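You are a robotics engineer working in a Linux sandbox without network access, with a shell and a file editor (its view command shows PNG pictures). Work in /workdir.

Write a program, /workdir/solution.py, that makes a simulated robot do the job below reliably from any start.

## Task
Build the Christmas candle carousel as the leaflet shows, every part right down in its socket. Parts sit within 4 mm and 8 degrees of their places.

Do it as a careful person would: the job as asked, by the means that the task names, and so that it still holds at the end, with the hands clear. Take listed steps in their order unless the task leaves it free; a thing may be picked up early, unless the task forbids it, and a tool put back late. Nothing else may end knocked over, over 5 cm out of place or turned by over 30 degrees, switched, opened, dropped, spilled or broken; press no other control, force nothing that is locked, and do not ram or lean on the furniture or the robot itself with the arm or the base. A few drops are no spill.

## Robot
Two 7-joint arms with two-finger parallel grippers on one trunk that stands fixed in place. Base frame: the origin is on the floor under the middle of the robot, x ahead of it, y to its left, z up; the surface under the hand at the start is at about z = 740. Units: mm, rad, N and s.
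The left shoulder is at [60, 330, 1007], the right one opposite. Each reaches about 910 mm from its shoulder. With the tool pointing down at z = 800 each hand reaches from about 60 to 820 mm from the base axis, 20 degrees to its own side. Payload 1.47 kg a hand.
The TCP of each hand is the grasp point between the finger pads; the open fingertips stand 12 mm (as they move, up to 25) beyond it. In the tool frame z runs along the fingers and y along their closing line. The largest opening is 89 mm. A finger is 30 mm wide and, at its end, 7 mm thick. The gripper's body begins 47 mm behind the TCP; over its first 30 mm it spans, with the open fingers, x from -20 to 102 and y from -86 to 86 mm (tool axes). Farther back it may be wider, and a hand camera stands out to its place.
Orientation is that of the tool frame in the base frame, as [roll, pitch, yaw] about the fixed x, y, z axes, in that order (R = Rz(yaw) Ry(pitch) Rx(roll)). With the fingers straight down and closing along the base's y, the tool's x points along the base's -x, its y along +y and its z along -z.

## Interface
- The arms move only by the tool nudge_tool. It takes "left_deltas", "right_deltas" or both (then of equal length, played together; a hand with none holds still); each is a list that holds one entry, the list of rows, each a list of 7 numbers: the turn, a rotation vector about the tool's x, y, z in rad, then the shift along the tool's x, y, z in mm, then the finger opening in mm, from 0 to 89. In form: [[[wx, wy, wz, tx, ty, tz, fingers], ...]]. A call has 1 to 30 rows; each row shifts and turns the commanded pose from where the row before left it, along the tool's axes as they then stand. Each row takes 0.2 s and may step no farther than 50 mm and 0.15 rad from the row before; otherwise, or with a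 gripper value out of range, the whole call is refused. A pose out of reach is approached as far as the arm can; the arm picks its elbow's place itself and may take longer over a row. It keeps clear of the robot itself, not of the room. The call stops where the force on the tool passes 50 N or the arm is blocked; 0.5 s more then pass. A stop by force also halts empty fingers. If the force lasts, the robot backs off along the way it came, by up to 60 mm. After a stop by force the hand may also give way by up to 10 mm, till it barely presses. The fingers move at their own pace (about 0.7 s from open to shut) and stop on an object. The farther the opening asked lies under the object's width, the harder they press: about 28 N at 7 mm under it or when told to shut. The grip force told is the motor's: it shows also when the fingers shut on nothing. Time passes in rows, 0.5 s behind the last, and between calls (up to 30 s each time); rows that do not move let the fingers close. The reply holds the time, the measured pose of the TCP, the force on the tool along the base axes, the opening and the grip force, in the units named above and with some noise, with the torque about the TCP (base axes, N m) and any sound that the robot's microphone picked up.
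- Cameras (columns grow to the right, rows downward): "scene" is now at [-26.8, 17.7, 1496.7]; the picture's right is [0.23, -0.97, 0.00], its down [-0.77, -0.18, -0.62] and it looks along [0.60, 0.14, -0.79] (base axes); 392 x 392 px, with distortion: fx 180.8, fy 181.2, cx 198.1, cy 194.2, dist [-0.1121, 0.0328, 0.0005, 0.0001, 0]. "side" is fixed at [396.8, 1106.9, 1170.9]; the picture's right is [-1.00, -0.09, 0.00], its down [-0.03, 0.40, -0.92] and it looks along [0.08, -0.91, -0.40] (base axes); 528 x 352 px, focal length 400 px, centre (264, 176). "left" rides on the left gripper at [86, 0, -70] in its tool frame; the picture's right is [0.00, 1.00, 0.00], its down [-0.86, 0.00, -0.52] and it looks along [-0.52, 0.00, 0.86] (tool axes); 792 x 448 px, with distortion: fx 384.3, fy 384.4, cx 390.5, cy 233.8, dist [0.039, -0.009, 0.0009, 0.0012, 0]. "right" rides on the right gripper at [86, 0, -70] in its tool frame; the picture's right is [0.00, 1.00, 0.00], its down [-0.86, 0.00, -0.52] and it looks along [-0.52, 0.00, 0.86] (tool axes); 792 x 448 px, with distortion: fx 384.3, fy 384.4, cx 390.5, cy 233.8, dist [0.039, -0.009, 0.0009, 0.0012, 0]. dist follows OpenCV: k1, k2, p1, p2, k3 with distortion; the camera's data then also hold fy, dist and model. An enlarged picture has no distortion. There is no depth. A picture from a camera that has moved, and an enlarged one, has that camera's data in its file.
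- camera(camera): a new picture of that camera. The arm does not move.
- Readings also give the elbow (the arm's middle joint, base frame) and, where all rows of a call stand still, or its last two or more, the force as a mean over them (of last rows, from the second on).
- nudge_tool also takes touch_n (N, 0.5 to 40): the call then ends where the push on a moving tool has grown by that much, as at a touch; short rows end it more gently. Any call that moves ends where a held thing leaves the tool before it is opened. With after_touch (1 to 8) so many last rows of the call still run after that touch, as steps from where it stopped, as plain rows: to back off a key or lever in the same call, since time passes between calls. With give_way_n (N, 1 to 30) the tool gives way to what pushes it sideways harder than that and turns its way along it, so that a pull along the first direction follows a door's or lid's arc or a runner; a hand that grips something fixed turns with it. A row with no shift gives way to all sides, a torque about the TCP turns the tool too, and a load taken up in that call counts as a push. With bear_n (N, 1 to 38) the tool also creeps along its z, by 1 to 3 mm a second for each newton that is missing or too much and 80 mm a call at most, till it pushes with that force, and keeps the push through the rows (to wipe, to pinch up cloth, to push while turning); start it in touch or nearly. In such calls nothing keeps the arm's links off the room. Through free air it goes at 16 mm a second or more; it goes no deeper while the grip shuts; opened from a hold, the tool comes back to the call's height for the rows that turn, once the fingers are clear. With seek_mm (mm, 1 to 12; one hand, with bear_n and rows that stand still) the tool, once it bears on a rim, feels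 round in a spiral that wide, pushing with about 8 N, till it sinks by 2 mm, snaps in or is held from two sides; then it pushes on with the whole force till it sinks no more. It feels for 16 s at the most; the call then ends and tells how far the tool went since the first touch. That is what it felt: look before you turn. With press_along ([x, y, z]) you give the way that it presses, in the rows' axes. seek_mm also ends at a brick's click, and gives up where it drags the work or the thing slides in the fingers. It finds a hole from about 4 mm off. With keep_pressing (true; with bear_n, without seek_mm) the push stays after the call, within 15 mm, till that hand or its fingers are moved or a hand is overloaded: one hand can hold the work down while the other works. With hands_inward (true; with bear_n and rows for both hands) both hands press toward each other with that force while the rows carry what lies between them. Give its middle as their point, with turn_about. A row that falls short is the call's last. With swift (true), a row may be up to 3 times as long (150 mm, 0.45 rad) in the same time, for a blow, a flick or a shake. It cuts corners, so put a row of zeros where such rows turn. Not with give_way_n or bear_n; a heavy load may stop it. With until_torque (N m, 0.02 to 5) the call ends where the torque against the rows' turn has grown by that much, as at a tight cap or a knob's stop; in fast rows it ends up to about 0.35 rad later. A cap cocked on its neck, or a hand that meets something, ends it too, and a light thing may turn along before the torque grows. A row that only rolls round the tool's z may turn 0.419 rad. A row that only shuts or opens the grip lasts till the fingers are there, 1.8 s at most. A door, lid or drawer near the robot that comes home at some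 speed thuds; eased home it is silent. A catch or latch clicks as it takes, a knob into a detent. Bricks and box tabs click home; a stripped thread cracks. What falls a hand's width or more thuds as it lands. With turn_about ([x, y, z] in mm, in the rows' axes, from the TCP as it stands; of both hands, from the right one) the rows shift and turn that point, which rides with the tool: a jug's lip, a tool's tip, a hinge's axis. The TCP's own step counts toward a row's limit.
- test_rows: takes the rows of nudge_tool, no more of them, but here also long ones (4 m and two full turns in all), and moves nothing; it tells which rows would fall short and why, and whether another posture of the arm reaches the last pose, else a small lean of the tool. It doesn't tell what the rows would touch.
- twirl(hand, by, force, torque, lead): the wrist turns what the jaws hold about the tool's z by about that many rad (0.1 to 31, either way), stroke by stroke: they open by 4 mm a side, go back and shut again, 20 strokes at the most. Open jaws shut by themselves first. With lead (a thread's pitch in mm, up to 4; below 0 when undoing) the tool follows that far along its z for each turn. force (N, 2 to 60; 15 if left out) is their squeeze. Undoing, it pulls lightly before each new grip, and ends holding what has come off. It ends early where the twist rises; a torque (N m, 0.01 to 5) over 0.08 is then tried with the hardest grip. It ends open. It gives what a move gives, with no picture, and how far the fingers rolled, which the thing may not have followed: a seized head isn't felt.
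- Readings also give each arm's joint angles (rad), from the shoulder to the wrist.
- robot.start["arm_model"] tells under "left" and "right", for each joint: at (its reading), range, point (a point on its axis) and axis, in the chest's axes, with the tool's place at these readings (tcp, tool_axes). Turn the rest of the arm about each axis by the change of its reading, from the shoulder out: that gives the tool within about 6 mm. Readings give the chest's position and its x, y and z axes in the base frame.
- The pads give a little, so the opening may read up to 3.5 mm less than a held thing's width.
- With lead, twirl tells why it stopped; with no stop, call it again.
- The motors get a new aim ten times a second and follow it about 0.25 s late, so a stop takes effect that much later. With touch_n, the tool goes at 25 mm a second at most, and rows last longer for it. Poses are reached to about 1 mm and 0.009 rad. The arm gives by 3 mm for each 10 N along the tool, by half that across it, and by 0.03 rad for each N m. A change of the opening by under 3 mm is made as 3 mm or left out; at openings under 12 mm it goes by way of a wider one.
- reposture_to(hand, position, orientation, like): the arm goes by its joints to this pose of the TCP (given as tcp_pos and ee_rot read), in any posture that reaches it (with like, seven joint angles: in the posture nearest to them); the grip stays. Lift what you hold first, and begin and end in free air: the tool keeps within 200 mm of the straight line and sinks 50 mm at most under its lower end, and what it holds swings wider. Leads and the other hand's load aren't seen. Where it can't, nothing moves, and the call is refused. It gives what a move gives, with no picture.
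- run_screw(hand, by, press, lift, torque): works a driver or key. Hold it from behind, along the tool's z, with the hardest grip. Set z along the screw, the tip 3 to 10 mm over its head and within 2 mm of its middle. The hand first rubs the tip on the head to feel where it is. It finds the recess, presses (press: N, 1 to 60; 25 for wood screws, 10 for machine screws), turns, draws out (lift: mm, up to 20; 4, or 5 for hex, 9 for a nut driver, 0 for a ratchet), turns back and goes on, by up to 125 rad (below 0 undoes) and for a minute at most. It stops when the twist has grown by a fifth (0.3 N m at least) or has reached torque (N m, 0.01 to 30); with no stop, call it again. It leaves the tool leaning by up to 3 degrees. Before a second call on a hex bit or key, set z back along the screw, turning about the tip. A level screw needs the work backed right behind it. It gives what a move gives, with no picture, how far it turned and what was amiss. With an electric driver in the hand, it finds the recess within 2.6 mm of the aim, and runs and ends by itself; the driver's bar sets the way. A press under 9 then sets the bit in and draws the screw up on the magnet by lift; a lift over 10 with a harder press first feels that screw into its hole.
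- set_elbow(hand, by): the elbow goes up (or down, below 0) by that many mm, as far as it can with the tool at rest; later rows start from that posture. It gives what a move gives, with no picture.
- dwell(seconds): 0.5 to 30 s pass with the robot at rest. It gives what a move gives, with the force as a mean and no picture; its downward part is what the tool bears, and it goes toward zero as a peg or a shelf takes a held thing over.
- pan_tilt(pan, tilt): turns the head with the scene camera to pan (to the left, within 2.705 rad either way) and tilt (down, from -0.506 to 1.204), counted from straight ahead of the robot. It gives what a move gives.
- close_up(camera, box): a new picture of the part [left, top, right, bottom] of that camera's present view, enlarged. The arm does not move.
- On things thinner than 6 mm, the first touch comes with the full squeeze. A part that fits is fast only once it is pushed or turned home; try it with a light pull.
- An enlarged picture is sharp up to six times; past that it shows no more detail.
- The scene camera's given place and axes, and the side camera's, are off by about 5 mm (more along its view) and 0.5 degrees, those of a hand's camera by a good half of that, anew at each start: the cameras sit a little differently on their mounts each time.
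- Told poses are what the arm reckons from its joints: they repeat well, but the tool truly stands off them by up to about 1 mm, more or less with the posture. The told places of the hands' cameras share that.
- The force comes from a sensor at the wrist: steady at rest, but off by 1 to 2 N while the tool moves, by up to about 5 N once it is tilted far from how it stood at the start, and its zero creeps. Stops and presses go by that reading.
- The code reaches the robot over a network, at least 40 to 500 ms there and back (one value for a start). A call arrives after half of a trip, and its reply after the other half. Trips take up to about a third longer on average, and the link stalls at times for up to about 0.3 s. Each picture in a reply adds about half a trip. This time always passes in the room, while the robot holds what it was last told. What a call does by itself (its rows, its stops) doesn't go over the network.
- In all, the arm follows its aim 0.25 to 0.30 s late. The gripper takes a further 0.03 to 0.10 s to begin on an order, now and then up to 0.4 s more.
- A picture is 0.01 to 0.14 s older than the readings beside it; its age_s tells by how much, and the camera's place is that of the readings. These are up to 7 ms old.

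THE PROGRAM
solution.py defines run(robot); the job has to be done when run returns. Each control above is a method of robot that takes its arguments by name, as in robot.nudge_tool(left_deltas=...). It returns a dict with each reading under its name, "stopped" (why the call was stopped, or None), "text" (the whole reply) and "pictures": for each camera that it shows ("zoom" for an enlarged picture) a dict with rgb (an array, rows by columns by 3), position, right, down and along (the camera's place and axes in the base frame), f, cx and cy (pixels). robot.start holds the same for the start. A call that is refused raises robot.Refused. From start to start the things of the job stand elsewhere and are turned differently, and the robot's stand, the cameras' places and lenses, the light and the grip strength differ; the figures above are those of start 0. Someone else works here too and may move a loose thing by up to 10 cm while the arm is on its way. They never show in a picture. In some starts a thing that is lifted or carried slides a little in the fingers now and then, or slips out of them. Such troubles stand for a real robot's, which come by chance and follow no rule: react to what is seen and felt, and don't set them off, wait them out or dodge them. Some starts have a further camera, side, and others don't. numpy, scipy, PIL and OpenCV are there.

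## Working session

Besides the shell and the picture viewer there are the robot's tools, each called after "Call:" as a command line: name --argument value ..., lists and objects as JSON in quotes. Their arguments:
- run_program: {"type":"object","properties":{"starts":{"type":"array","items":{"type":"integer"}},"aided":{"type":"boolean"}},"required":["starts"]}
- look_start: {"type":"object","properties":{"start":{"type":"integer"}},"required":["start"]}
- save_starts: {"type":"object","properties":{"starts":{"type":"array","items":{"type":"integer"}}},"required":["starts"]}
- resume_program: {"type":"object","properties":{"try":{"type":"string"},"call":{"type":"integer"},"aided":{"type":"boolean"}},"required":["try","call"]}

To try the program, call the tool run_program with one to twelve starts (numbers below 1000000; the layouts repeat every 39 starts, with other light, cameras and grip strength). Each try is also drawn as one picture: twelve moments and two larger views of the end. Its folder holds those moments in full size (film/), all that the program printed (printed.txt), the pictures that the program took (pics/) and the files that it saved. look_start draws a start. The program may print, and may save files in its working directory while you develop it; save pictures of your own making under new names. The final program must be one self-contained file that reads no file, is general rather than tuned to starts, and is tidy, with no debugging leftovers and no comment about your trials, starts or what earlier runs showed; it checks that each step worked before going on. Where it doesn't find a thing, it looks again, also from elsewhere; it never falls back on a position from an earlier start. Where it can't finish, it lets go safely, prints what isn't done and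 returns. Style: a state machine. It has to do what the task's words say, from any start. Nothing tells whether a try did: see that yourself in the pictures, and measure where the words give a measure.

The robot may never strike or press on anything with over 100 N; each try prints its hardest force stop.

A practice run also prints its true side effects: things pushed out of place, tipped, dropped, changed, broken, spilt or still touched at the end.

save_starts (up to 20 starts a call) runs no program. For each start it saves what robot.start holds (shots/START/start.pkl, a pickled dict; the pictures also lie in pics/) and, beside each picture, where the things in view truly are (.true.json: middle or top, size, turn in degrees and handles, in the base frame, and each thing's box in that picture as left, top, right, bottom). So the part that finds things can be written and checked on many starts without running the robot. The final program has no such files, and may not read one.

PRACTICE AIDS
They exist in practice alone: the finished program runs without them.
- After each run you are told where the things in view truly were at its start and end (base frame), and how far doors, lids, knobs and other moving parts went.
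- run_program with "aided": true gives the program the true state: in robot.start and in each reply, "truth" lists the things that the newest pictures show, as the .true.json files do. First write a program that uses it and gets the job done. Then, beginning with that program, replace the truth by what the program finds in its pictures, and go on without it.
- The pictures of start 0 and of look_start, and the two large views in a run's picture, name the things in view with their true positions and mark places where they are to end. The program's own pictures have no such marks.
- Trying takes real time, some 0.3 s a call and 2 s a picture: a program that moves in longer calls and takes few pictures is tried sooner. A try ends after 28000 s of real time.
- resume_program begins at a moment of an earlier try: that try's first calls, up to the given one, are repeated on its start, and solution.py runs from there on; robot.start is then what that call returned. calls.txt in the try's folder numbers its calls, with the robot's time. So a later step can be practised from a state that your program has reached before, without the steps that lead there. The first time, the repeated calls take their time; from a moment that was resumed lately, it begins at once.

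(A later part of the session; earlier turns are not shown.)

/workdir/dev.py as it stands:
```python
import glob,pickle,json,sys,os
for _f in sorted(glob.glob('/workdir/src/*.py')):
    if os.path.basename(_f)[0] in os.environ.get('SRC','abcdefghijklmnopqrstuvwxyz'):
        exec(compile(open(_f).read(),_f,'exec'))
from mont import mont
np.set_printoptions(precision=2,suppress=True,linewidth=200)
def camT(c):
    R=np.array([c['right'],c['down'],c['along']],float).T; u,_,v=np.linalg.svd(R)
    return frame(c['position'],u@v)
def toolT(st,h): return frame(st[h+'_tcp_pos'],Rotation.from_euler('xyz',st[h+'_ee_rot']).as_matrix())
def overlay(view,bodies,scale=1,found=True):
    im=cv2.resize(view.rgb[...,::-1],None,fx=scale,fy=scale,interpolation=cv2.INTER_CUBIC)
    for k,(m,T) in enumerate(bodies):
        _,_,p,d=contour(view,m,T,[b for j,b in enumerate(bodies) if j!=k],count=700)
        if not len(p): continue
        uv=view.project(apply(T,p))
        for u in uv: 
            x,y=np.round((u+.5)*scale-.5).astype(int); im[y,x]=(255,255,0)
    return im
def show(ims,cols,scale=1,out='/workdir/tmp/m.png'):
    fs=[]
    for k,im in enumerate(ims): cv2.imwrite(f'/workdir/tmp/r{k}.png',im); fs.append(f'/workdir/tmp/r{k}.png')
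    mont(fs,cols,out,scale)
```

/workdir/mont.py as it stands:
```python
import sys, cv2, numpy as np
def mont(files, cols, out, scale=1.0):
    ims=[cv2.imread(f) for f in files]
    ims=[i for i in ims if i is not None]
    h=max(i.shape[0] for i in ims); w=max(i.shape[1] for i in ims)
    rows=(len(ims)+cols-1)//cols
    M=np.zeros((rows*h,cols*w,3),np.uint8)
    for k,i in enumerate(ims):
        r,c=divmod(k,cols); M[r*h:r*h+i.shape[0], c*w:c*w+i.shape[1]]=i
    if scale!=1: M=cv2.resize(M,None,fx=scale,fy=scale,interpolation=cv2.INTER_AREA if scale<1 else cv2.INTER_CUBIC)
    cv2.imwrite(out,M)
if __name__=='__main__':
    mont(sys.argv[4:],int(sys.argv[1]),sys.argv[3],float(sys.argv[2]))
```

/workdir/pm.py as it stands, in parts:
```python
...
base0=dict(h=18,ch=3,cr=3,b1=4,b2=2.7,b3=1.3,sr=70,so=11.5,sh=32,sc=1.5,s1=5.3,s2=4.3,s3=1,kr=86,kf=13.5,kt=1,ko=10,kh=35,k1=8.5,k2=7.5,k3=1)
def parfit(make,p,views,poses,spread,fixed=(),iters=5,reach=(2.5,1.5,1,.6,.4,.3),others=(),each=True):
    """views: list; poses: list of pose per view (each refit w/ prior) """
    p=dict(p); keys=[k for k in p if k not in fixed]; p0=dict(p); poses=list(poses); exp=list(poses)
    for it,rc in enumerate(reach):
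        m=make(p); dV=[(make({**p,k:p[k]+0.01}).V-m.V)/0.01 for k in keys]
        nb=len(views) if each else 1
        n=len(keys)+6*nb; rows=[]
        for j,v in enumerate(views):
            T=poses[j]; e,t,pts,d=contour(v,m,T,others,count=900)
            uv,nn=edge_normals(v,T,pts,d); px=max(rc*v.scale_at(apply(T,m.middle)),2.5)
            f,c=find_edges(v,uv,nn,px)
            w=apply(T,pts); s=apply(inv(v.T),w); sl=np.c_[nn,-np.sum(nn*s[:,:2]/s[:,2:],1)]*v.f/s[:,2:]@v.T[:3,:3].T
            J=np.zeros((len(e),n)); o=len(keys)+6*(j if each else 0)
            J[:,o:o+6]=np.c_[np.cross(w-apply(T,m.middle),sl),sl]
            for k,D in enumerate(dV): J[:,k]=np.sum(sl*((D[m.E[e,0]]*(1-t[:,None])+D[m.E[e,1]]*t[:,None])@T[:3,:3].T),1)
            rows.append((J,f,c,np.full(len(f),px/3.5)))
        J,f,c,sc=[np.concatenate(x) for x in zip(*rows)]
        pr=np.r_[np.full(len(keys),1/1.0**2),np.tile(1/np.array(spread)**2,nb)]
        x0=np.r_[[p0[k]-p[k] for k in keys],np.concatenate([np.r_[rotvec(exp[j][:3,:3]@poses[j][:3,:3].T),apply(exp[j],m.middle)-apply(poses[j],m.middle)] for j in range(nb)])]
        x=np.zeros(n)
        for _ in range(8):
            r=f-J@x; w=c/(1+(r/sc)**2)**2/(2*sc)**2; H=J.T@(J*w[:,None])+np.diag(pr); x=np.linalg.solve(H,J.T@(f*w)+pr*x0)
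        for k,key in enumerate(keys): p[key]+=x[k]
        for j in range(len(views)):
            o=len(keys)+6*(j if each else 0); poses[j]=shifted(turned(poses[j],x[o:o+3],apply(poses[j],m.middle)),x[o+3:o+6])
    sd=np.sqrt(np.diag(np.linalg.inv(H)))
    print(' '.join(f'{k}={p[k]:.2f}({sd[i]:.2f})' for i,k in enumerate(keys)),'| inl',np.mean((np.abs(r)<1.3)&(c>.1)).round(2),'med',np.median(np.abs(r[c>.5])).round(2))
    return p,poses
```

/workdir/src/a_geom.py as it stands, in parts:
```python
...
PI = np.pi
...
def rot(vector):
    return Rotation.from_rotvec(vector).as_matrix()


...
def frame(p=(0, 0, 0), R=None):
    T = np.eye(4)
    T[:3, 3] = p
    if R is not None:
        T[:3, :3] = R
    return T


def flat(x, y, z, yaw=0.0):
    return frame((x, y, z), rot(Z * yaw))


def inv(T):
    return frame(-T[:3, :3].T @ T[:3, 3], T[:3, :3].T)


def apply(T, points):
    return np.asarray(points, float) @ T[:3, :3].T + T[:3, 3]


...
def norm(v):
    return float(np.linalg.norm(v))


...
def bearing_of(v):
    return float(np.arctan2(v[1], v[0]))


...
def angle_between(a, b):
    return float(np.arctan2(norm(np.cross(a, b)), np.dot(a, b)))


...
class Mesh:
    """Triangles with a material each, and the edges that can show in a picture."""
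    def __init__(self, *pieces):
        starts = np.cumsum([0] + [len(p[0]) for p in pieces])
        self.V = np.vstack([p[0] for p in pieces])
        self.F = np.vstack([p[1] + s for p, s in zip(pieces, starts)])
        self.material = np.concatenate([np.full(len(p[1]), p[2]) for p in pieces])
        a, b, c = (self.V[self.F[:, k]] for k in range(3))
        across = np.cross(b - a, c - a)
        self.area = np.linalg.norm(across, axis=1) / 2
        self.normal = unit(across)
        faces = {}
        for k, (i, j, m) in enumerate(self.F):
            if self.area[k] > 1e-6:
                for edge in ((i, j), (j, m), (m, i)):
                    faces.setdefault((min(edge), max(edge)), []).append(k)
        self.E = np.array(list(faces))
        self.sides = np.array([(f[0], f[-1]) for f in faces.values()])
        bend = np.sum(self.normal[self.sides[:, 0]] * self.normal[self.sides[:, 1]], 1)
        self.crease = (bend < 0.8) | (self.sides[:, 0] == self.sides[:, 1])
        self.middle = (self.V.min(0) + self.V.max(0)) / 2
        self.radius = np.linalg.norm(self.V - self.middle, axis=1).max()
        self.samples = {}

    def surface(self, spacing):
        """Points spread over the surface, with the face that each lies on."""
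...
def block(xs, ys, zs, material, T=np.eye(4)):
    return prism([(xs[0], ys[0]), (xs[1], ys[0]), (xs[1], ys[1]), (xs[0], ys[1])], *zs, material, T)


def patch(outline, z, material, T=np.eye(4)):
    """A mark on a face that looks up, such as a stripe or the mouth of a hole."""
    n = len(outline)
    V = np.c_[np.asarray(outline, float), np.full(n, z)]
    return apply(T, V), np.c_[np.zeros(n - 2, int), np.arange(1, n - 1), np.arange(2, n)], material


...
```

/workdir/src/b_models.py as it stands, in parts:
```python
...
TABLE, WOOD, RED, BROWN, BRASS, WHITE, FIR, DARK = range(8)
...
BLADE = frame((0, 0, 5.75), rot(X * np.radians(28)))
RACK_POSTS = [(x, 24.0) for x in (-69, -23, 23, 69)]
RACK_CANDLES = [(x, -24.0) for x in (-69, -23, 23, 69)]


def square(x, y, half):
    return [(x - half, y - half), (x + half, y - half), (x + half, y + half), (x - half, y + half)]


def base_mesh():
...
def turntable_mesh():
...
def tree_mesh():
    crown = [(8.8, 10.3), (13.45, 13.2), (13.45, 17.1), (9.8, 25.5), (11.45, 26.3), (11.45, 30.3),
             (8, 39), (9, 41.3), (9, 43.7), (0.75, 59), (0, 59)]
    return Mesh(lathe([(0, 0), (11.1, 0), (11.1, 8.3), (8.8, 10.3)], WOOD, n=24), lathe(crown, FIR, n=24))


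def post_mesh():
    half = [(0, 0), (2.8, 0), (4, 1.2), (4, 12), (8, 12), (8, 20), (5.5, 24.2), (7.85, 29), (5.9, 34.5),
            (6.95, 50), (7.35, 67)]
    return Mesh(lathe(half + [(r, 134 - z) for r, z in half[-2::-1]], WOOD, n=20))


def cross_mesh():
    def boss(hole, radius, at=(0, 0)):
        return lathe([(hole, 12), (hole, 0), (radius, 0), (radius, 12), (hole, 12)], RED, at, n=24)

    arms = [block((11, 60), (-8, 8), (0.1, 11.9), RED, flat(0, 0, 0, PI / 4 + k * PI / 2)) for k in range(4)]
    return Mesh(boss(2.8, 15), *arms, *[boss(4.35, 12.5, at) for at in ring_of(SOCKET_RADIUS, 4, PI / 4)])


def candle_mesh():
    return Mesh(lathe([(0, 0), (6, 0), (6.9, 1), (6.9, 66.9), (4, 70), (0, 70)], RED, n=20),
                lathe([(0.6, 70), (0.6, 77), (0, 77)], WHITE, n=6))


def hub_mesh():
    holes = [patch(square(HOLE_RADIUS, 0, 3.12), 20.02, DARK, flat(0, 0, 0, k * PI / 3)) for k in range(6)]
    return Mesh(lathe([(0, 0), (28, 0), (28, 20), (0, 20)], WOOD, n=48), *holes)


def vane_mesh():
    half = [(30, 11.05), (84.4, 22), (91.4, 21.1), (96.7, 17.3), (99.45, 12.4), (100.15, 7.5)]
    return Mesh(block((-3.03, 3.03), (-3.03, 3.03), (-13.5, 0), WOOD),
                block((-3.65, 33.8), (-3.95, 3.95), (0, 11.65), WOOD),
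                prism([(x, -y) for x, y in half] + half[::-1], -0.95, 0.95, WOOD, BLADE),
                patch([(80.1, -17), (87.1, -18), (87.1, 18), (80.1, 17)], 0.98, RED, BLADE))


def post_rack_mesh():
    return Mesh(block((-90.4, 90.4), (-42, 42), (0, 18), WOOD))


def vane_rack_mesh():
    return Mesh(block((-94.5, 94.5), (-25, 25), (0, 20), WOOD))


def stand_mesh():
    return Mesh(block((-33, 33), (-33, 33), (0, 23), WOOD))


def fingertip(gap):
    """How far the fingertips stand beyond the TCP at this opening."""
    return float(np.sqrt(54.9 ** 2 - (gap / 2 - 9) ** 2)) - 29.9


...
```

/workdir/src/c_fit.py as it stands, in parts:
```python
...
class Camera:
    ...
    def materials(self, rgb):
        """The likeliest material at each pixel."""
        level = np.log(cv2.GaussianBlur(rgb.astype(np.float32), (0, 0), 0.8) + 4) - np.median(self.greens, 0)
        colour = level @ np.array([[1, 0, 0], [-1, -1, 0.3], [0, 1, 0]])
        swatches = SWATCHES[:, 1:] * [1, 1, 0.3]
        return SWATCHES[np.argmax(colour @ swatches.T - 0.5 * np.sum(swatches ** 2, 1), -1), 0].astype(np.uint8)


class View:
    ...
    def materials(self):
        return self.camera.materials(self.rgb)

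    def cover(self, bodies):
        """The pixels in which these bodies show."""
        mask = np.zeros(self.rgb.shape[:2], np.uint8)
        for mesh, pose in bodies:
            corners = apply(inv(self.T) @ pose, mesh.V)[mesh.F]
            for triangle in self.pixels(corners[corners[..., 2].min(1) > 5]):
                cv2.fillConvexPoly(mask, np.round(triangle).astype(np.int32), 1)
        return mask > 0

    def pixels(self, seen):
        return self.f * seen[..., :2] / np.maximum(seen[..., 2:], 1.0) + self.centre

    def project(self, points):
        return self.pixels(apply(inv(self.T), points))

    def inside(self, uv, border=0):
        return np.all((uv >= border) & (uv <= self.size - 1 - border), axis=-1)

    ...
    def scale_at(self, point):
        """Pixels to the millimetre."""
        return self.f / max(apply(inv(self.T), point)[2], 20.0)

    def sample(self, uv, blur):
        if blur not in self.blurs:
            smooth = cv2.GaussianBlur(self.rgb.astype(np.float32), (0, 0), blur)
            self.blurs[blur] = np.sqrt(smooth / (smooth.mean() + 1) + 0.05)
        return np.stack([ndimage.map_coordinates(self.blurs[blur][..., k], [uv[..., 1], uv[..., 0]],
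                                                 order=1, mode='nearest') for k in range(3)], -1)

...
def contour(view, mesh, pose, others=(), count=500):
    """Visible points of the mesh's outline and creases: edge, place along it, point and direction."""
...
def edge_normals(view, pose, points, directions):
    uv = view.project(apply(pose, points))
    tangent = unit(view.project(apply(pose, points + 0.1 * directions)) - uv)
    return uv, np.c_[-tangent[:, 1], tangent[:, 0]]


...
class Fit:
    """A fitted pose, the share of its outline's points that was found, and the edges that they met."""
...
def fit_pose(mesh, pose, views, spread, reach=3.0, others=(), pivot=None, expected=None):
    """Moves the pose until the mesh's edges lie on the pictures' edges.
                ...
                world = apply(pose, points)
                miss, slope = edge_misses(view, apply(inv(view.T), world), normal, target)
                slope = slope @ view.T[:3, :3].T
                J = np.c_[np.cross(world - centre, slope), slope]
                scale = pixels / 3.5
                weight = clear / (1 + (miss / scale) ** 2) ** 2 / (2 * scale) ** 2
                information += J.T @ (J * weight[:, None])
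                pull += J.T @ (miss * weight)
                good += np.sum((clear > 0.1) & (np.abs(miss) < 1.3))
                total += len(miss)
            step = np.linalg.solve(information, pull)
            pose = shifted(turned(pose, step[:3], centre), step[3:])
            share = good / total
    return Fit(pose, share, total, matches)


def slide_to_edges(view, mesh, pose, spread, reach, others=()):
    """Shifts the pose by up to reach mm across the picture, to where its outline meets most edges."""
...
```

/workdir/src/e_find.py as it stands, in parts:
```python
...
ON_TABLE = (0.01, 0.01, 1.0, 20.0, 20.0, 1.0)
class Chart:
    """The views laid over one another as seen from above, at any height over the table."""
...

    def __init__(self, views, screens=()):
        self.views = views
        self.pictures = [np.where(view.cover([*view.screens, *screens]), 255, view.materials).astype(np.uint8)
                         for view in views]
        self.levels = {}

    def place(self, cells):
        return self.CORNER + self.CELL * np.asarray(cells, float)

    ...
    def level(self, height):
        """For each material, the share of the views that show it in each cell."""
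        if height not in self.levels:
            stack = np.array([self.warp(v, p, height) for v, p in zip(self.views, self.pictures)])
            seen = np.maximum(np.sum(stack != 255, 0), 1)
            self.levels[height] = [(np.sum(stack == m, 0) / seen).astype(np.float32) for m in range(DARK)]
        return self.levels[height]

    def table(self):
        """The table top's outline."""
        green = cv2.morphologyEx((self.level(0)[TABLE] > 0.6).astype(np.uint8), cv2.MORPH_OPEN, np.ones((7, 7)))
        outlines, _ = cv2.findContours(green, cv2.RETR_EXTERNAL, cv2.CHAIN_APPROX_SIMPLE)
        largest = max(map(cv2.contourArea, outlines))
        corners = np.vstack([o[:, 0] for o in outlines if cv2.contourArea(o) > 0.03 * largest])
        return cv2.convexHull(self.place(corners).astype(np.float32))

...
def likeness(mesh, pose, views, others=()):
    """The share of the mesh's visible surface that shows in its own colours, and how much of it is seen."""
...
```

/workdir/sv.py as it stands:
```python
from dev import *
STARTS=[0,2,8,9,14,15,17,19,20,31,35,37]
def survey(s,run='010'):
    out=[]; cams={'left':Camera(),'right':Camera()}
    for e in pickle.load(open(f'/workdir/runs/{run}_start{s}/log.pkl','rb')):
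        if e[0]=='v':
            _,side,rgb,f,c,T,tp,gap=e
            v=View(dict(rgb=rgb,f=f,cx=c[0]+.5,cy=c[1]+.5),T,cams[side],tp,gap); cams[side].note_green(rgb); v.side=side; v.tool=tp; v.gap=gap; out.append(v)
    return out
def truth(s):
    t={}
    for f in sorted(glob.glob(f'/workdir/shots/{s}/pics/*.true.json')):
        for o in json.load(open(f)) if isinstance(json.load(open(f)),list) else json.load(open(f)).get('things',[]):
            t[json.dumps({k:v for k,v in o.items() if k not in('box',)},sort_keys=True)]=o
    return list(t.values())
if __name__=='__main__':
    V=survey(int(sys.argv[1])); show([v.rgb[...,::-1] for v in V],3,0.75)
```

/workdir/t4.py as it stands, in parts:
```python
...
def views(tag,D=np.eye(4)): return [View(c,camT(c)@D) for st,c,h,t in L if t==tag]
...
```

```bash
cd /workdir && python - <<'E'
s=open('src/a_geom.py').read()
s=s.replace('''        self.V = np.vstack([p[0] for p in pieces])
''','''        self.V = np.vstack([p[0] for p in pieces])
        self.pieces = [p[0] for p in pieces]
''')
open('src/a_geom.py','w').write(s)
s=open('src/c_fit.py').read()
s=s.replace('''            corners = apply(inv(self.T) @ pose, mesh.V)[mesh.F]
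            for triangle in self.pixels(corners[corners[..., 2].min(1) > 5]):
                cv2.fillConvexPoly(mask, np.round(triangle).astype(np.int32), 1)
''','''            for piece in mesh.pieces:
                seen = apply(inv(self.T) @ pose, piece)
                if seen[:, 2].max() > 20:
                    seen[:, 2] = np.maximum(seen[:, 2], 10)
                    cv2.fillConvexPoly(mask, cv2.convexHull(np.round(self.pixels(seen)).astype(np.int32)), 1)
''')
s=s.replace("good += np.sum((clear > 0.1) & (np.abs(miss) < 1.3))","good += np.sum((clear > 0.1) & (np.abs(miss) < max(1.4, 0.2 * view.scale_at(centre))))")
open('src/c_fit.py','w').write(s)
s=open('src/b_models.py').read()
s=s.replace('''def fingertip(gap):''','''def leaflet_mesh():
    board = frame((0, 0, 1), rot(-Y * np.radians(60)))
    return Mesh(block((0, 193), (-210, 210), (0, 2), WHITE), block((0, 297), (-210, 210), (-3, 1), WHITE, board))


def fingertip(gap):''')
s=s.replace('''RACK_POSTS = [(x, 24.0) for x in (-69, -23, 23, 69)]
RACK_CANDLES = [(x, -24.0) for x in (-69, -23, 23, 69)]
''','')
s+='''

class Kind:
    """A kind of thing: its shape, how many there are, and the ways in which it may stand or lie.

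    period is the turn about its own z that leaves it the same (0 if any does). Each rest is a
    rotation and the height at which the thing is best seen from above when it rests so.
    """

    def __init__(self, name, mesh, count, period, rests, slots=()):
        self.name, self.mesh, self.count, self.period, self.slots = name, mesh, count, period, slots
        self.rests = [(self.resting(Rotation.from_euler('xyz', (roll, pitch, 0), degrees=True).as_matrix()), height)
                      for roll, pitch, height in rests]

    def resting(self, R):
        return frame((0, 0, -np.min(self.mesh.V @ R[2])), R)


TREE = Kind('tree', tree_mesh(), 3, 0, [(0, 0, 20), (0, 99, 15)])
POST = Kind('post', post_mesh(), 4, 0, [(0, 90, 10)])
CANDLE = Kind('candle', candle_mesh(), 4, 0, [(0, 90, 10), (0, 0, 20)])
VANE = Kind('vane', vane_mesh(), 6, 2 * PI, [(-30, 10, 10), (152, 0, 10)])
CROSS = Kind('cross', cross_mesh(), 1, PI / 2, [(0, 0, 10)])
HUB = Kind('hub', hub_mesh(), 1, PI / 3, [(0, 0, 20)])
TURNTABLE = Kind('turntable', turntable_mesh(), 1, 2 * PI / 3, [(0, 0, 30), (0, 26.6, 25), (0, 106.4, 40)])
BASE = Kind('base', base_mesh(), 1, PI / 2, [(0, 0, 20)])
POST_RACK = Kind('post rack', post_rack_mesh(), 1, PI, [(0, 0, 20)],
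                 [(kind, frame((x, y, z))) for kind, z in ((POST, 7), (CANDLE, 5))
                  for x in (-69, -23, 23, 69) for y in (-24, 24)])
VANE_RACK = Kind('vane rack', vane_rack_mesh(), 1, PI, [(0, 0, 20)],
                 [(VANE, flat(x, 17.5 * side, 20, side * PI / 2)) for x in (-62.5, 0, 62.5) for side in (-1, 1)])
STAND = Kind('stand', stand_mesh(), 1, PI / 2, [(0, 0, 20)])
LEAFLET = Kind('leaflet', leaflet_mesh(), 1, 2 * PI, [(0, 0, 0)])
'''
open('src/b_models.py','w').write(s)

s=open('src/e_find.py').read()
a=s.index('    def __init__(self, views, screens=()):'); b=s.index('    def place(self')
s=s[:a]+'''    def __init__(self, views, known=(), table=None):
        self.views = views
        self.pictures = [view.materials.copy() for view in views]
        self.levels = {}
        self.off_table = np.zeros(self.SHAPE, bool)
        if table is not None:
            corners = np.round((table - self.CORNER) / self.CELL).astype(np.int32)
            self.off_table = cv2.polylines(cv2.fillConvexPoly(np.ones(self.SHAPE), corners, 0), [corners], True, 0, 16) > 0
        for view, picture in zip(views, self.pictures):
            picture[view.cover(view.screens)] = 255
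        self.leave_out(known)

    def leave_out(self, bodies):
        for view, picture in zip(self.views, self.pictures):
            picture[view.cover(bodies)] = 255
        self.levels.clear()

'''+s[b:]
s=s.replace('''            seen = np.maximum(np.sum(stack != 255, 0), 1)
''','''            stack[:, self.off_table] = 255
            seen = np.maximum(np.sum(stack != 255, 0), 1)
''')
s=s.replace("return cv2.convexHull(self.place(corners).astype(np.float32))","return cv2.convexHull(self.place(corners).astype(np.float32))[:, 0]")
s+='''

def edge_strength(view, mesh, pose, others):
    _, _, points, directions = contour(view, mesh, pose, others, count=200)
    if len(points) == 0:
        return 0.0
    uv, normal = edge_normals(view, pose, points, directions)
    step = max(1.0, 0.8 * view.scale_at(pose[:3, 3]))
    change = view.sample(uv + step * normal, round(step)) - view.sample(uv - step * normal, round(step))
    return np.minimum(np.linalg.norm(change, axis=1), 0.15).mean()


def best_spin(kind, pose, views, others):
    """The pose turned about its own axis to where its rings or holes meet the pictures' edges."""
    poses = [pose @ flat(0, 0, 0, a) for a in np.arange(-kind.period / 2, kind.period / 2, 0.085)]
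    return max(poses, key=lambda T: sum(edge_strength(view, kind.mesh, T, others) for view in views))


def locate(kind, pose, views, others, spread, reach):
    """Fits a thing near this pose in the views that show it best. Returns the fit and its likeness."""
    amounts = [likeness(kind.mesh, pose, [view], others)[1] for view in views]
    best = [views[k] for k in np.argsort(amounts)[::-1][:3] if amounts[k] > max(0.4 * max(amounts), 0.02)]
    if not best:
        return Fit(pose), 0.0
    start = slide_to_edges(best[0], kind.mesh, pose, spread, reach, others)
    if kind in (HUB, TURNTABLE):
        start = fit_pose(kind.mesh, start, best, spread, 4, others, expected=pose).pose
        start = pose = best_spin(kind, start, best, others)
    fit = fit_pose(kind.mesh, start, best, spread, min(reach, 5), others, expected=pose)
    return fit, likeness(kind.mesh, fit.pose, best, others)[0]


class Thing:
    def __init__(self, kind, pose):
        self.kind, self.pose = kind, pose
        self.seat = None

    @property
    def body(self):
        return self.kind.mesh, self.pose

    @property
    def middle(self):
        return apply(self.pose, self.kind.mesh.middle)

    def points(self, spacing=4):
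        return apply(self.pose, self.kind.mesh.surface(spacing)[0])


class Scene:
    """Everything that is known to stand on the table."""

    KINDS = (LEAFLET, BASE, TURNTABLE, CROSS, POST_RACK, VANE_RACK, POST, CANDLE, STAND, VANE, HUB, TREE)

    def __init__(self):
        self.things = []
        self.table = None

    def all(self, kind):
        return [thing for thing in self.things if thing.kind is kind]

    def one(self, kind):
        return next(iter(self.all(kind)), None)

    def missing(self):
        return [kind for kind in self.KINDS if len(self.all(kind)) < kind.count]

    def bodies(self, *without):
        return [thing.body for thing in self.things if thing not in without]

    def on_table(self, point):
        """How far this point lies inside the table's outline."""
        return cv2.pointPolygonTest(self.table, (float(point[0]), float(point[1])), True)

    def is_new(self, kind, pose):
        middle = apply(pose, kind.mesh.middle)
        return self.on_table(middle) > -5 and all(norm(thing.middle - middle) > 12 for thing in self.things)

    def search(self, views, kinds=KINDS):
        """Adds the missing things of these kinds that the views show."""
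        chart = Chart(views, self.bodies(), self.table)
        for kind in kinds:
            slots = [rack.pose @ slot for rack in self.things for held, slot in rack.kind.slots if held is kind]
            self.take_best(kind, slots, views, chart, (0.03, 0.03, 0.03, 2, 2, 1), 3)
            for rest, height in kind.rests:
                wanted = kind.count - len(self.all(kind))
                if wanted:
                    upright = rest[2, 2] > 0.999
                    matches = chart.matches(kind.mesh, rest, height, kind.period if upright else 2 * PI, wanted + 2)
                    poses = [pose for score, pose in matches if score > 0.3]
                    loose = kind is TURNTABLE or not upright
                    self.take_best(kind, poses, views, chart, (0.06, 0.06, 0.3, 8, 8, 2) if loose else ON_TABLE, 8)

    def take_best(self, kind, poses, views, chart, spread, reach):
        found = []
        for pose in poses:
            if self.is_new(kind, pose) and likeness(kind.mesh, pose, views, self.bodies())[0] > 0.35:
                fit, alike = locate(kind, pose, views, self.bodies(), spread, reach)
                print('   ', kind.name, fit.pose[:3, 3].round(1), round(fit.share, 2), round(alike, 2), fit.points)
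                if fit.share > 0.5 and alike > 0.65 and fit.points > 30:
                    found.append((fit.share + alike, fit.pose))
        for _, pose in sorted(found, key=lambda entry: -entry[0]):
            if kind in self.missing() and self.is_new(kind, pose):
                self.things.append(Thing(kind, pose))
                chart.leave_out([(kind.mesh, pose)])
'''
open('src/e_find.py','w').write(s)
E
cat > t15.py <<'E'
from sv import *
import time
corr=pickle.load(open('tmp/corr.pkl','rb'))
for s in map(int,sys.argv[1:]):
    V=survey(s); V[0].camera.correction,V[-1].camera.correction=corr[s]; t=time.time()
    S=Scene(); S.table=Chart(V).table(); S.search(V)
    print(s,'missing',[(k.name,k.count-len(S.all(k))) for k in S.missing()],round(time.time()-t,1))
show([overlay(v,S.bodies()) for v in (V[0],V[1],V[3],V[5],V[6],V[8])],2,1)
E
python t15.py 0
```

```text
    leaflet [761.9  46.  741.9] 0.7 0.84 497
    leaflet [945.1 -27.4 740.4] 0.61 0.84 702
    leaflet [767.5  53.5 739.7] 0.77 0.84 491
    base [560.9 158.5 738.8] 0.81 0.97 2319
    base [562.2 150.6 740.5] 0.48 0.82 2331
    base [556.6 169.7 740. ] 0.45 0.74 2329
    turntable [481.2 387.2 738.9] 0.88 0.94 1726
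    cross [445.2 568.  739. ] 0.74 0.98 1209
    cross [449.3 551.8 739.3] 0.5 0.51 1255
    cross [446.6 593.2 740.1] 0.34 0.41 1122
    post rack [649.8 436.2 739.6] 0.83 0.82 510
    post rack [ 575.2 -146.9  740. ] 0.35 0.77 641
    post rack [645.5 451.6 739.6] 0.68 0.77 527
    vane rack [ 580.6 -134.6  741.1] 0.82 0.99 602
    vane rack [ 561.8 -134.7  741. ] 0.71 0.9 629
    vane rack [ 602.6 -134.8  740.9] 0.7 0.93 520
    post [690.9 376.5 746. ] 0.79 1.0 202
    post [679.2 420.7 746.7] 0.87 1.0 102
    post [667.4 465.8 746.9] 0.7 1.0 206
    post [654.8 509.  746.7] 0.74 1.0 136
    candle [645.6 363.5 744.5] 0.97 0.92 29
    candle [632.8 407.8 744.6] 0.91 0.98 64
    candle [620.1 452.1 744.3] 0.88 0.96 115
    candle [607.2 496.1 744.3] 0.96 0.94 50
    stand [415.5 338.  739.9] 0.34 0.92 300
    stand [ 437.1 -283.1  739.8] 0.3 0.56 356
    stand [425.9 322.8 739.8] 0.36 0.84 351
    vane [ 512.3 -152.7  762.8] 0.94 0.93 458
    vane [ 576.5 -152.8  763. ] 0.87 0.91 455
    vane [ 641.3 -152.9  761.7] 0.93 0.96 240
    vane [681.   -9.2 751.1] 0.9 0.93 358
    vane [375.1 121.  752. ] 0.96 0.93 460
    vane [ 405.6 -214.7  751.5] 0.79 0.92 453
    vane [682.9   1.  754.1] 0.67 0.74 406
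    vane [ 398.5 -233.5  750.7] 0.47 0.71 472
    hub [ 431.5 -288.8  738.6] 0.94 0.99 365
    hub [408.6 351.1 739.8] 0.2 0.99 358
    hub [432.  329.7 740.6] 0.35 1.0 368
    tree [402.1  75.6 739.5] 0.66 0.89 210
    tree [378.1 -51.8 739.4] 0.74 0.85 210
    tree [ 356.4 -141.2  739.4] 0.67 0.88 214
0 missing [('candle', 1), ('stand', 1)] 15.6
```

View /workdir/tmp/m.png

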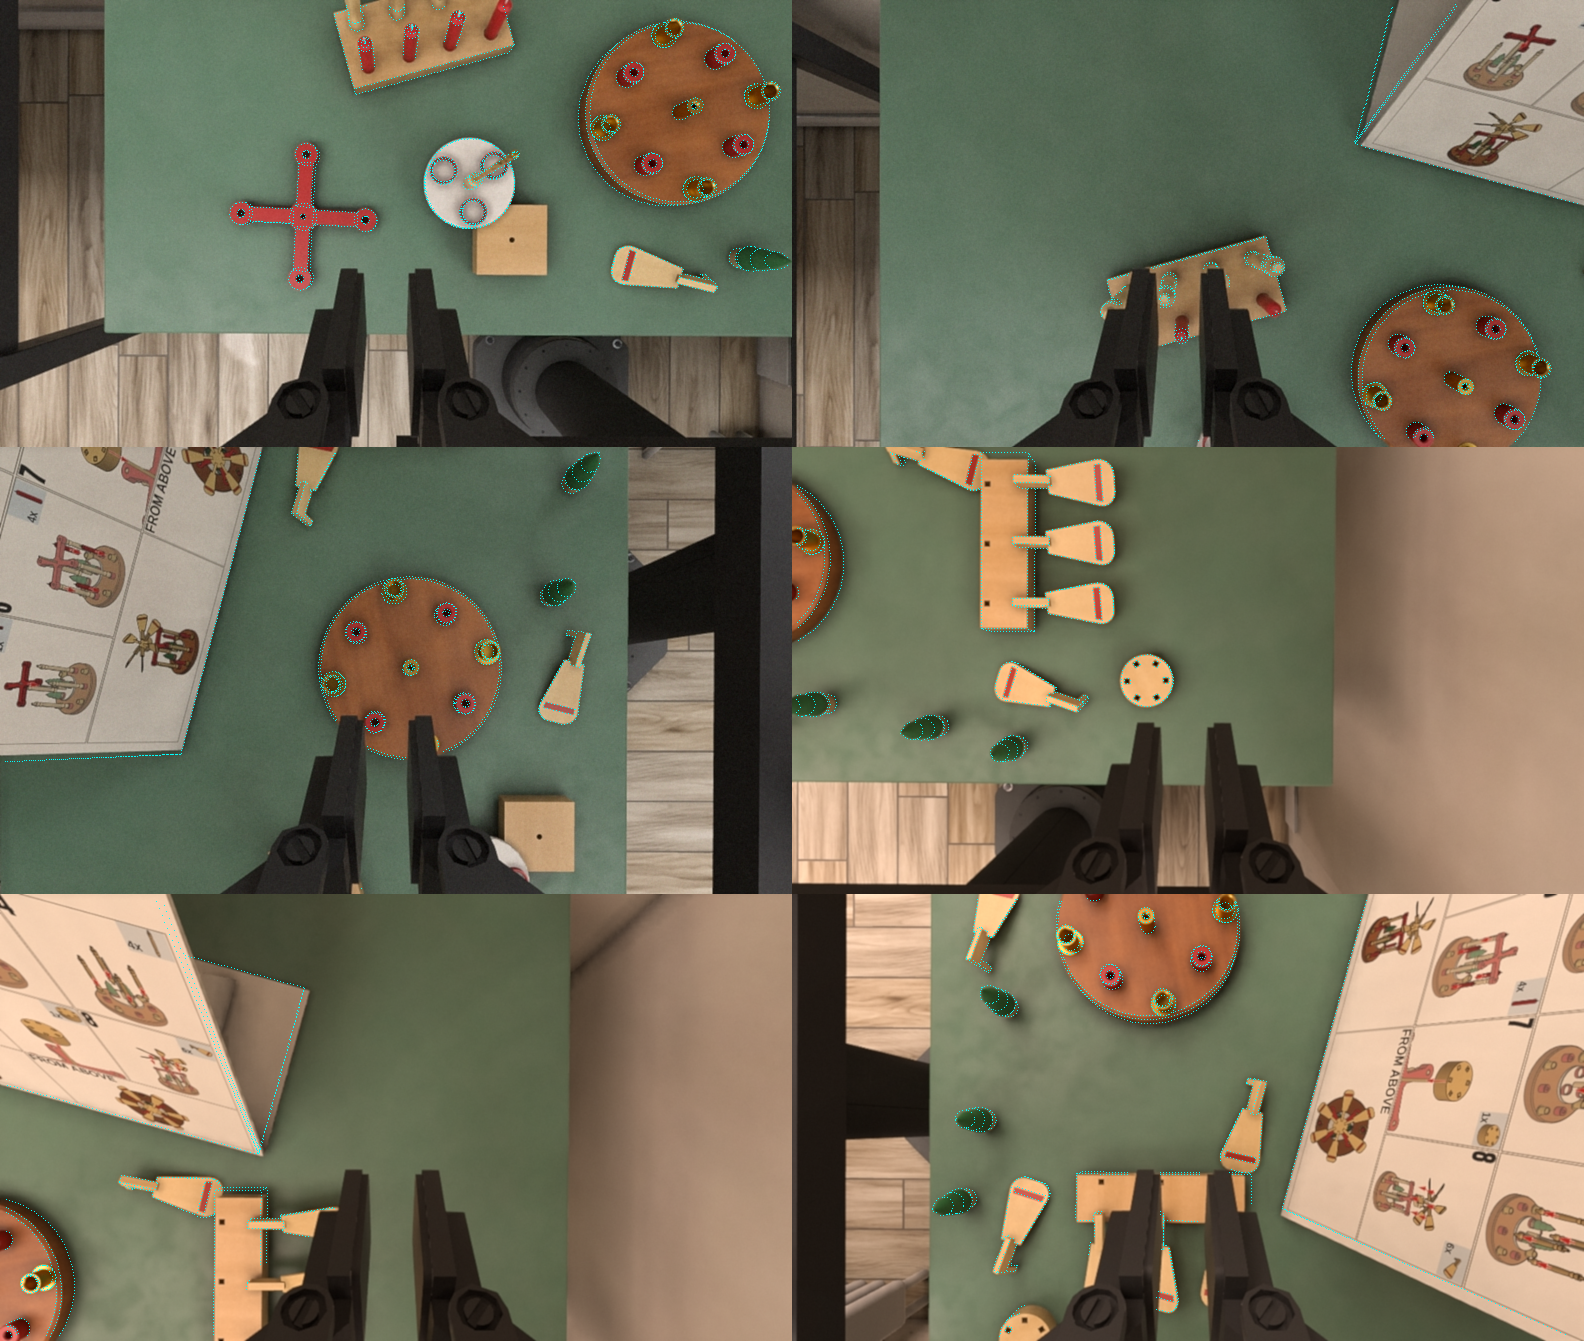

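```bash
cd /workdir && sed -i 's/others=(),each=True):/others=(),each=True,sig=1.0):/; s#np.full(len(keys),1/1.0\*\*2)#np.full(len(keys),1/sig**2)#' pm.py && cat > t10.py <<'E'
from sv import *
from pm import parfit
import io,contextlib
corr=pickle.load(open('tmp/corr.pkl','rb'))
def box(p): return Mesh(block((-p['a'],p['a']),(-p['b'],p['b']),(0,p['h']),WOOD))
def vr(p):
    return Mesh(block((-p['a'],p['a']),(-p['b'],p['b']),(0,p['h']),WOOD),*[patch(square(x*p['dx'],y*p['dy'],p['w']),p['h']+.02,DARK) for x in(-1,0,1) for y in(-1,1)])
for s in (0,2,9,35):
    V=survey(s); V[0].camera.correction,V[-1].camera.correction=corr[s]
    S=Scene(); S.table=Chart(V).table()
    with contextlib.redirect_stdout(io.StringIO()): S.search(V)
    def vis(T): return [v for v in V if v.inside(v.project(T[:3,3]),20)]
    def lev(T): return flat(*T[:2,3],739.7,bearing_of(T[:3,0]))
    sp=(.001,.001,.1,5,5,.01); rc=(8,6,4,2.5,1.5,1,1); print(s)
    t=S.one(POST_RACK); R=lev(t.pose); vs=vis(R); p,T=parfit(box,dict(a=90,b=42,h=18),vs,[R]*len(vs),sp,reach=rc,others=S.bodies(t),each=False,sig=5)
    t=S.one(VANE_RACK); R=lev(t.pose); vs=vis(R); p,T=parfit(vr,dict(a=90,b=25,h=21,dx=64,dy=18,w=3.2),vs,[R]*len(vs),sp,reach=rc,each=False,sig=5,others=S.bodies(t))
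    for v in S.all(VANE): D=inv(T[0])@v.pose; print('   ',D[:3,3].round(1),Rotation.from_matrix(D[:3,:3]).as_euler('xyz',degrees=True).round(1))
    C=Chart(V,S.bodies(),S.table); R=C.matches(box(dict(a=38,b=38,h=24)),np.eye(4),20,PI/2,1)[0][1]
    vs=vis(R); p,T=parfit(box,dict(a=38,b=38,h=24),vs,[lev(R)]*len(vs),sp,reach=rc,each=False,sig=5,others=S.bodies())
E
python t10.py
```

```text
0
a=90.44(0.18) b=42.64(0.11) h=17.69(0.50) | inl 0.96 med 0.11
a=90.75(0.18) b=25.40(0.09) h=21.78(0.18) dx=64.31(0.40) dy=17.78(0.41) w=2.51(0.25) | inl 0.77 med 0.43
    [ 64.1 -18.5  22. ] [ -0.    0.9 -90.1]
    [-64.8 -18.2  23.1] [ -1.1   1.8 -89.5]
    [ -0.6 -18.4  23.3] [ -1.2   1.8 -89.7]
    [-202.   255.4   12.3] [-28.7   9.3  75.9]
    [103.8 125.2  11.4] [ -29.3    7.1 -103.3]
    [-171.6  -80.3   11.8] [-30.    9.2  71.7]
a=37.75(0.15) b=37.76(0.13) h=23.11(0.30) | inl 0.97 med 0.33
2
a=90.25(0.12) b=42.96(0.09) h=18.22(0.27) | inl 0.88 med 0.26
a=90.54(0.21) b=25.44(0.08) h=21.63(0.24) dx=63.96(0.32) dy=17.97(0.24) w=2.51(0.17) | inl 0.89 med 0.19
    [64.1 18.2 22.1] [-1.3  2.  89.9]
    [-106.7   14.5   14.2] [ -31.5   10.  -110.3]
    [109.3 -65.2  12.3] [-28.9   9.7 -36.6]
    [-50.6 133.3  14.5] [-29.8   9.8 -55.8]
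    [-111.2 -125.3   13.4] [ -30.2    9.5 -167.8]
    [  28.7 -154.4   13.1] [ -30.2    9.2 -166. ]
a=37.67(0.12) b=37.78(0.11) h=24.41(0.26) | inl 0.98 med 0.22
9
a=90.21(0.13) b=42.71(0.10) h=17.89(0.32) | inl 1.0 med 0.22
a=90.40(0.14) b=25.42(0.06) h=20.21(0.16) dx=64.06(0.22) dy=18.00(0.19) w=2.56(0.14) | inl 0.97 med 0.2
    [ 0.1 18.4 21.8] [-0.8  2.2 90.1]
    [193.1  -3.6  12.1] [-29.4   9.7 141.9]
    [-151.8  118.3   12.1] [-30.1   9.1   1. ]
    [  42.  -136.2   11.8] [-29.7   9.4 -41.2]
    [ -71.4 -110.9   12.3] [ -31.3    9.9 -122.9]
    [-201.3 -159.    12.8] [-29.1  10.7 108.6]
a=39.52(0.75) b=38.54(0.67) h=23.95(1.50) | inl 0.38 med 0.63
35
a=90.57(0.15) b=42.81(0.14) h=17.68(0.53) | inl 0.98 med 0.25
a=90.31(0.20) b=25.36(0.10) h=21.34(0.35) dx=63.99(0.33) dy=18.04(0.27) w=2.60(0.19) | inl 0.98 med 0.19
    [ 58.8 -43.1  11.5] [-29.    9.2 -53.8]
    [122.8 214.   12.7] [-29.9   9.9  82.9]
    [  5.9 142.6  12.7] [ -30.6    9.8 -160.4]
    [221.7 -40.8  11.8] [-30.9   9.6  73.9]
    [-113.6  -31.7   12.2] [-29.3   9.9 -65.8]
    [ -97.  -223.8   14.9] [-26.5  10.9  26. ]
a=37.59(0.14) b=38.64(0.56) h=22.72(0.49) | inl 0.5 med 0.59
```

```bash
cd /workdir && python - <<'E'
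s=open('src/b_models.py').read()
s=s.replace("(-90.4, 90.4), (-42, 42), (0, 18)","(-90.3, 90.3), (-42.7, 42.7), (0, 18)").replace("(-94.5, 94.5), (-25, 25), (0, 20)","(-90.4, 90.4), (-25.4, 25.4), (0, 22)").replace("(-33, 33), (-33, 33), (0, 23)","(-37.7, 37.7), (-37.7, 37.7), (0, 24)")
s=s.replace("flat(x, 17.5 * side, 20, side * PI / 2)) for x in (-62.5, 0, 62.5)","flat(x, 18 * side, 22.2, side * PI / 2)) for x in (-64, 0, 64)")
open('src/b_models.py','w').write(s)
s=open('src/e_find.py').read()
s=s.replace("fit.points > 30","fit.points > 20")
s=s.replace("                print('   ', kind.name","                DBG and print('   ', kind.name")
open('src/e_find.py','w').write(s)
s=open('dev.py').read()
s=s.replace("from mont import","DBG=int(os.environ.get('DBG',0))\nfrom mont import")
open('dev.py','w').write(s)
E
cat > t15.py <<'E'
from sv import *
import time
corr=pickle.load(open('tmp/corr.pkl','rb'))
for s in map(int,sys.argv[1:]):
    V=survey(s); V[0].camera.correction,V[-1].camera.correction=corr[s]; t=time.time()
    S=Scene(); S.table=Chart(V).table(); S.search(V)
    err=[]
    for o in truth(s):
        k=[k for k in S.KINDS if k.name==o['name'].split()[-1]][0]
        d=min([norm(t.middle-o['centre']) for t in S.all(k)] or [999])
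        if d>3: err.append((k.name,round(d,1)))
    tt=S.one(TURNTABLE)
    print(s,'missing',[(k.name,k.count-len(S.all(k))) for k in S.missing()],round(time.time()-t,1),err,tt and (tt.pose[:3,3].round(1),round(np.degrees(angle_between(tt.pose[:3,2],Z)),1)))
    pickle.dump((S.table,[(t.kind.name,t.pose) for t in S.things]),open(f'tmp/scene{s}.pkl','wb'))
show([overlay(v,S.bodies()) for v in (V[0],V[1],V[3],V[5],V[6],V[8])],2,1)
E
export OMP_NUM_THREADS=1 OPENBLAS_NUM_THREADS=1; (python t15.py 0 2 8 9 14 15 > tmp/a.txt &  python t15.py 17 19 20 31 35 37 > tmp/b.txt; wait); cat tmp/a.txt tmp/b.txt
```

```text
0 missing [] 16.2 [] (array([481.2, 387.2, 738.9]), np.float64(0.1))
2 missing [] 10.7 [] (array([715.4, 442.5, 739.9]), np.float64(0.1))
8 missing [] 11.0 [('base', 3.4), ('hub', 3.1)] (array([508.9, 193.1, 739.1]), np.float64(0.1))
9 missing [] 11.0 [] (array([743.2, 519.2, 739.7]), np.float64(0.2))
14 missing [('stand', 1)] 11.5 [] (array([363.6, 278.4, 739.8]), np.float64(0.4))
15 missing [] 10.9 [] (array([537.6, 290.6, 739.8]), np.float64(0.3))
17 missing [('candle', 1), ('stand', 1)] 15.8 [('candle', 45.6)] (array([526.1, 291.7, 745.2]), np.float64(0.2))
19 missing [('turntable', 1)] 15.6 [('turntable', 999)] None
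20 missing [('stand', 1)] 10.4 [] (array([537.1, 420.6, 743.8]), np.float64(0.2))
31 missing [] 10.7 [] (array([286.4, 146.4, 739.5]), np.float64(0.1))
35 missing [] 10.4 [('hub', 4.3)] (array([769.7, 533.5, 739.4]), np.float64(0.4))
37 missing [] 13.2 [('turntable', 20.7)] (array([491.4, 246.2, 738.4]), np.float64(24.6))
```

```bash
cd /workdir && DBG=1 python t15.py 17 | grep -E "candle|stand|missing"; DBG=1 python t15.py 37 19 | grep -E "turnt|missing"; python - <<'E'
from sv import *
for s in(19,37): print([o for o in truth(s) if 'turnt' in o['name']][0])
ims=[]
for s,p in((19,(600,305,770)),(37,(510,235,770))):
    for v in survey(s)[:5]:
        u=v.project(np.array(p))
        if v.inside(u): ims.append(cv2.resize(cv2.getRectSubPix(v.rgb[...,::-1],(200,200),tuple(u)),None,fx=2,fy=2,interpolation=cv2.INTER_CUBIC))
show(ims,4,1)
E
```

```text
    candle [656.4 300.8 745.4] 1.0 0.97 18
    candle [681.2 338.8 745.2] 0.82 0.94 84
    candle [705.7 377.5 744.9] 0.84 0.9 79
    candle [730.9 415.9 744.7] 0.82 0.88 76
    stand [ 473.4 -271.8  739.8] 0.32 0.47 433
    stand [ 497.9 -262.2  739.7] 0.4 0.47 384
    stand [ 480.9 -284.5  739.8] 0.33 0.44 385
17 missing [('candle', 1), ('stand', 1)] 17.4 [('candle', 45.6)] (array([526.1, 291.7, 745.2]), np.float64(0.2))
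    turntable [495.7 236.7 738.9] 0.52 0.59 1768
    turntable [491.4 246.2 738.4] 0.54 0.68 1662
    turntable [495.2 219.1 741.4] 0.48 0.61 1648
37 missing [] 18.0 [('turntable', 20.7)] (array([491.4, 246.2, 738.4]), np.float64(24.6))
    turntable [595.2 303.1 738.5] 0.45 0.65 1645
    turntable [590.9 298.6 739.8] 0.41 0.54 1603
    turntable [577.9 311.2 740.3] 0.39 0.62 1548
    turntable [ 961.9 -216.6  797.2] 0.36 0.62 385
19 missing [('turntable', 1)] 16.0 [('turntable', 999)] None
{'name': 'carousel turntable', 'centre': [615.0, 323.0, 823.0], 'size': [96.0, 96.0, 185.0], 'yaw': -2.0, 'tilt': 27, 'foot_top_z': [709.0, 936.0], 'box': [183, 166, 231, 231]}
{'name': 'carousel turntable', 'centre': [519.0, 230.0, 823.0], 'size': [96.0, 96.0, 185.0], 'yaw': 88.0, 'tilt': 27, 'foot_top_z': [714.0, 932.0], 'box': [239, 133, 286, 208]}
```

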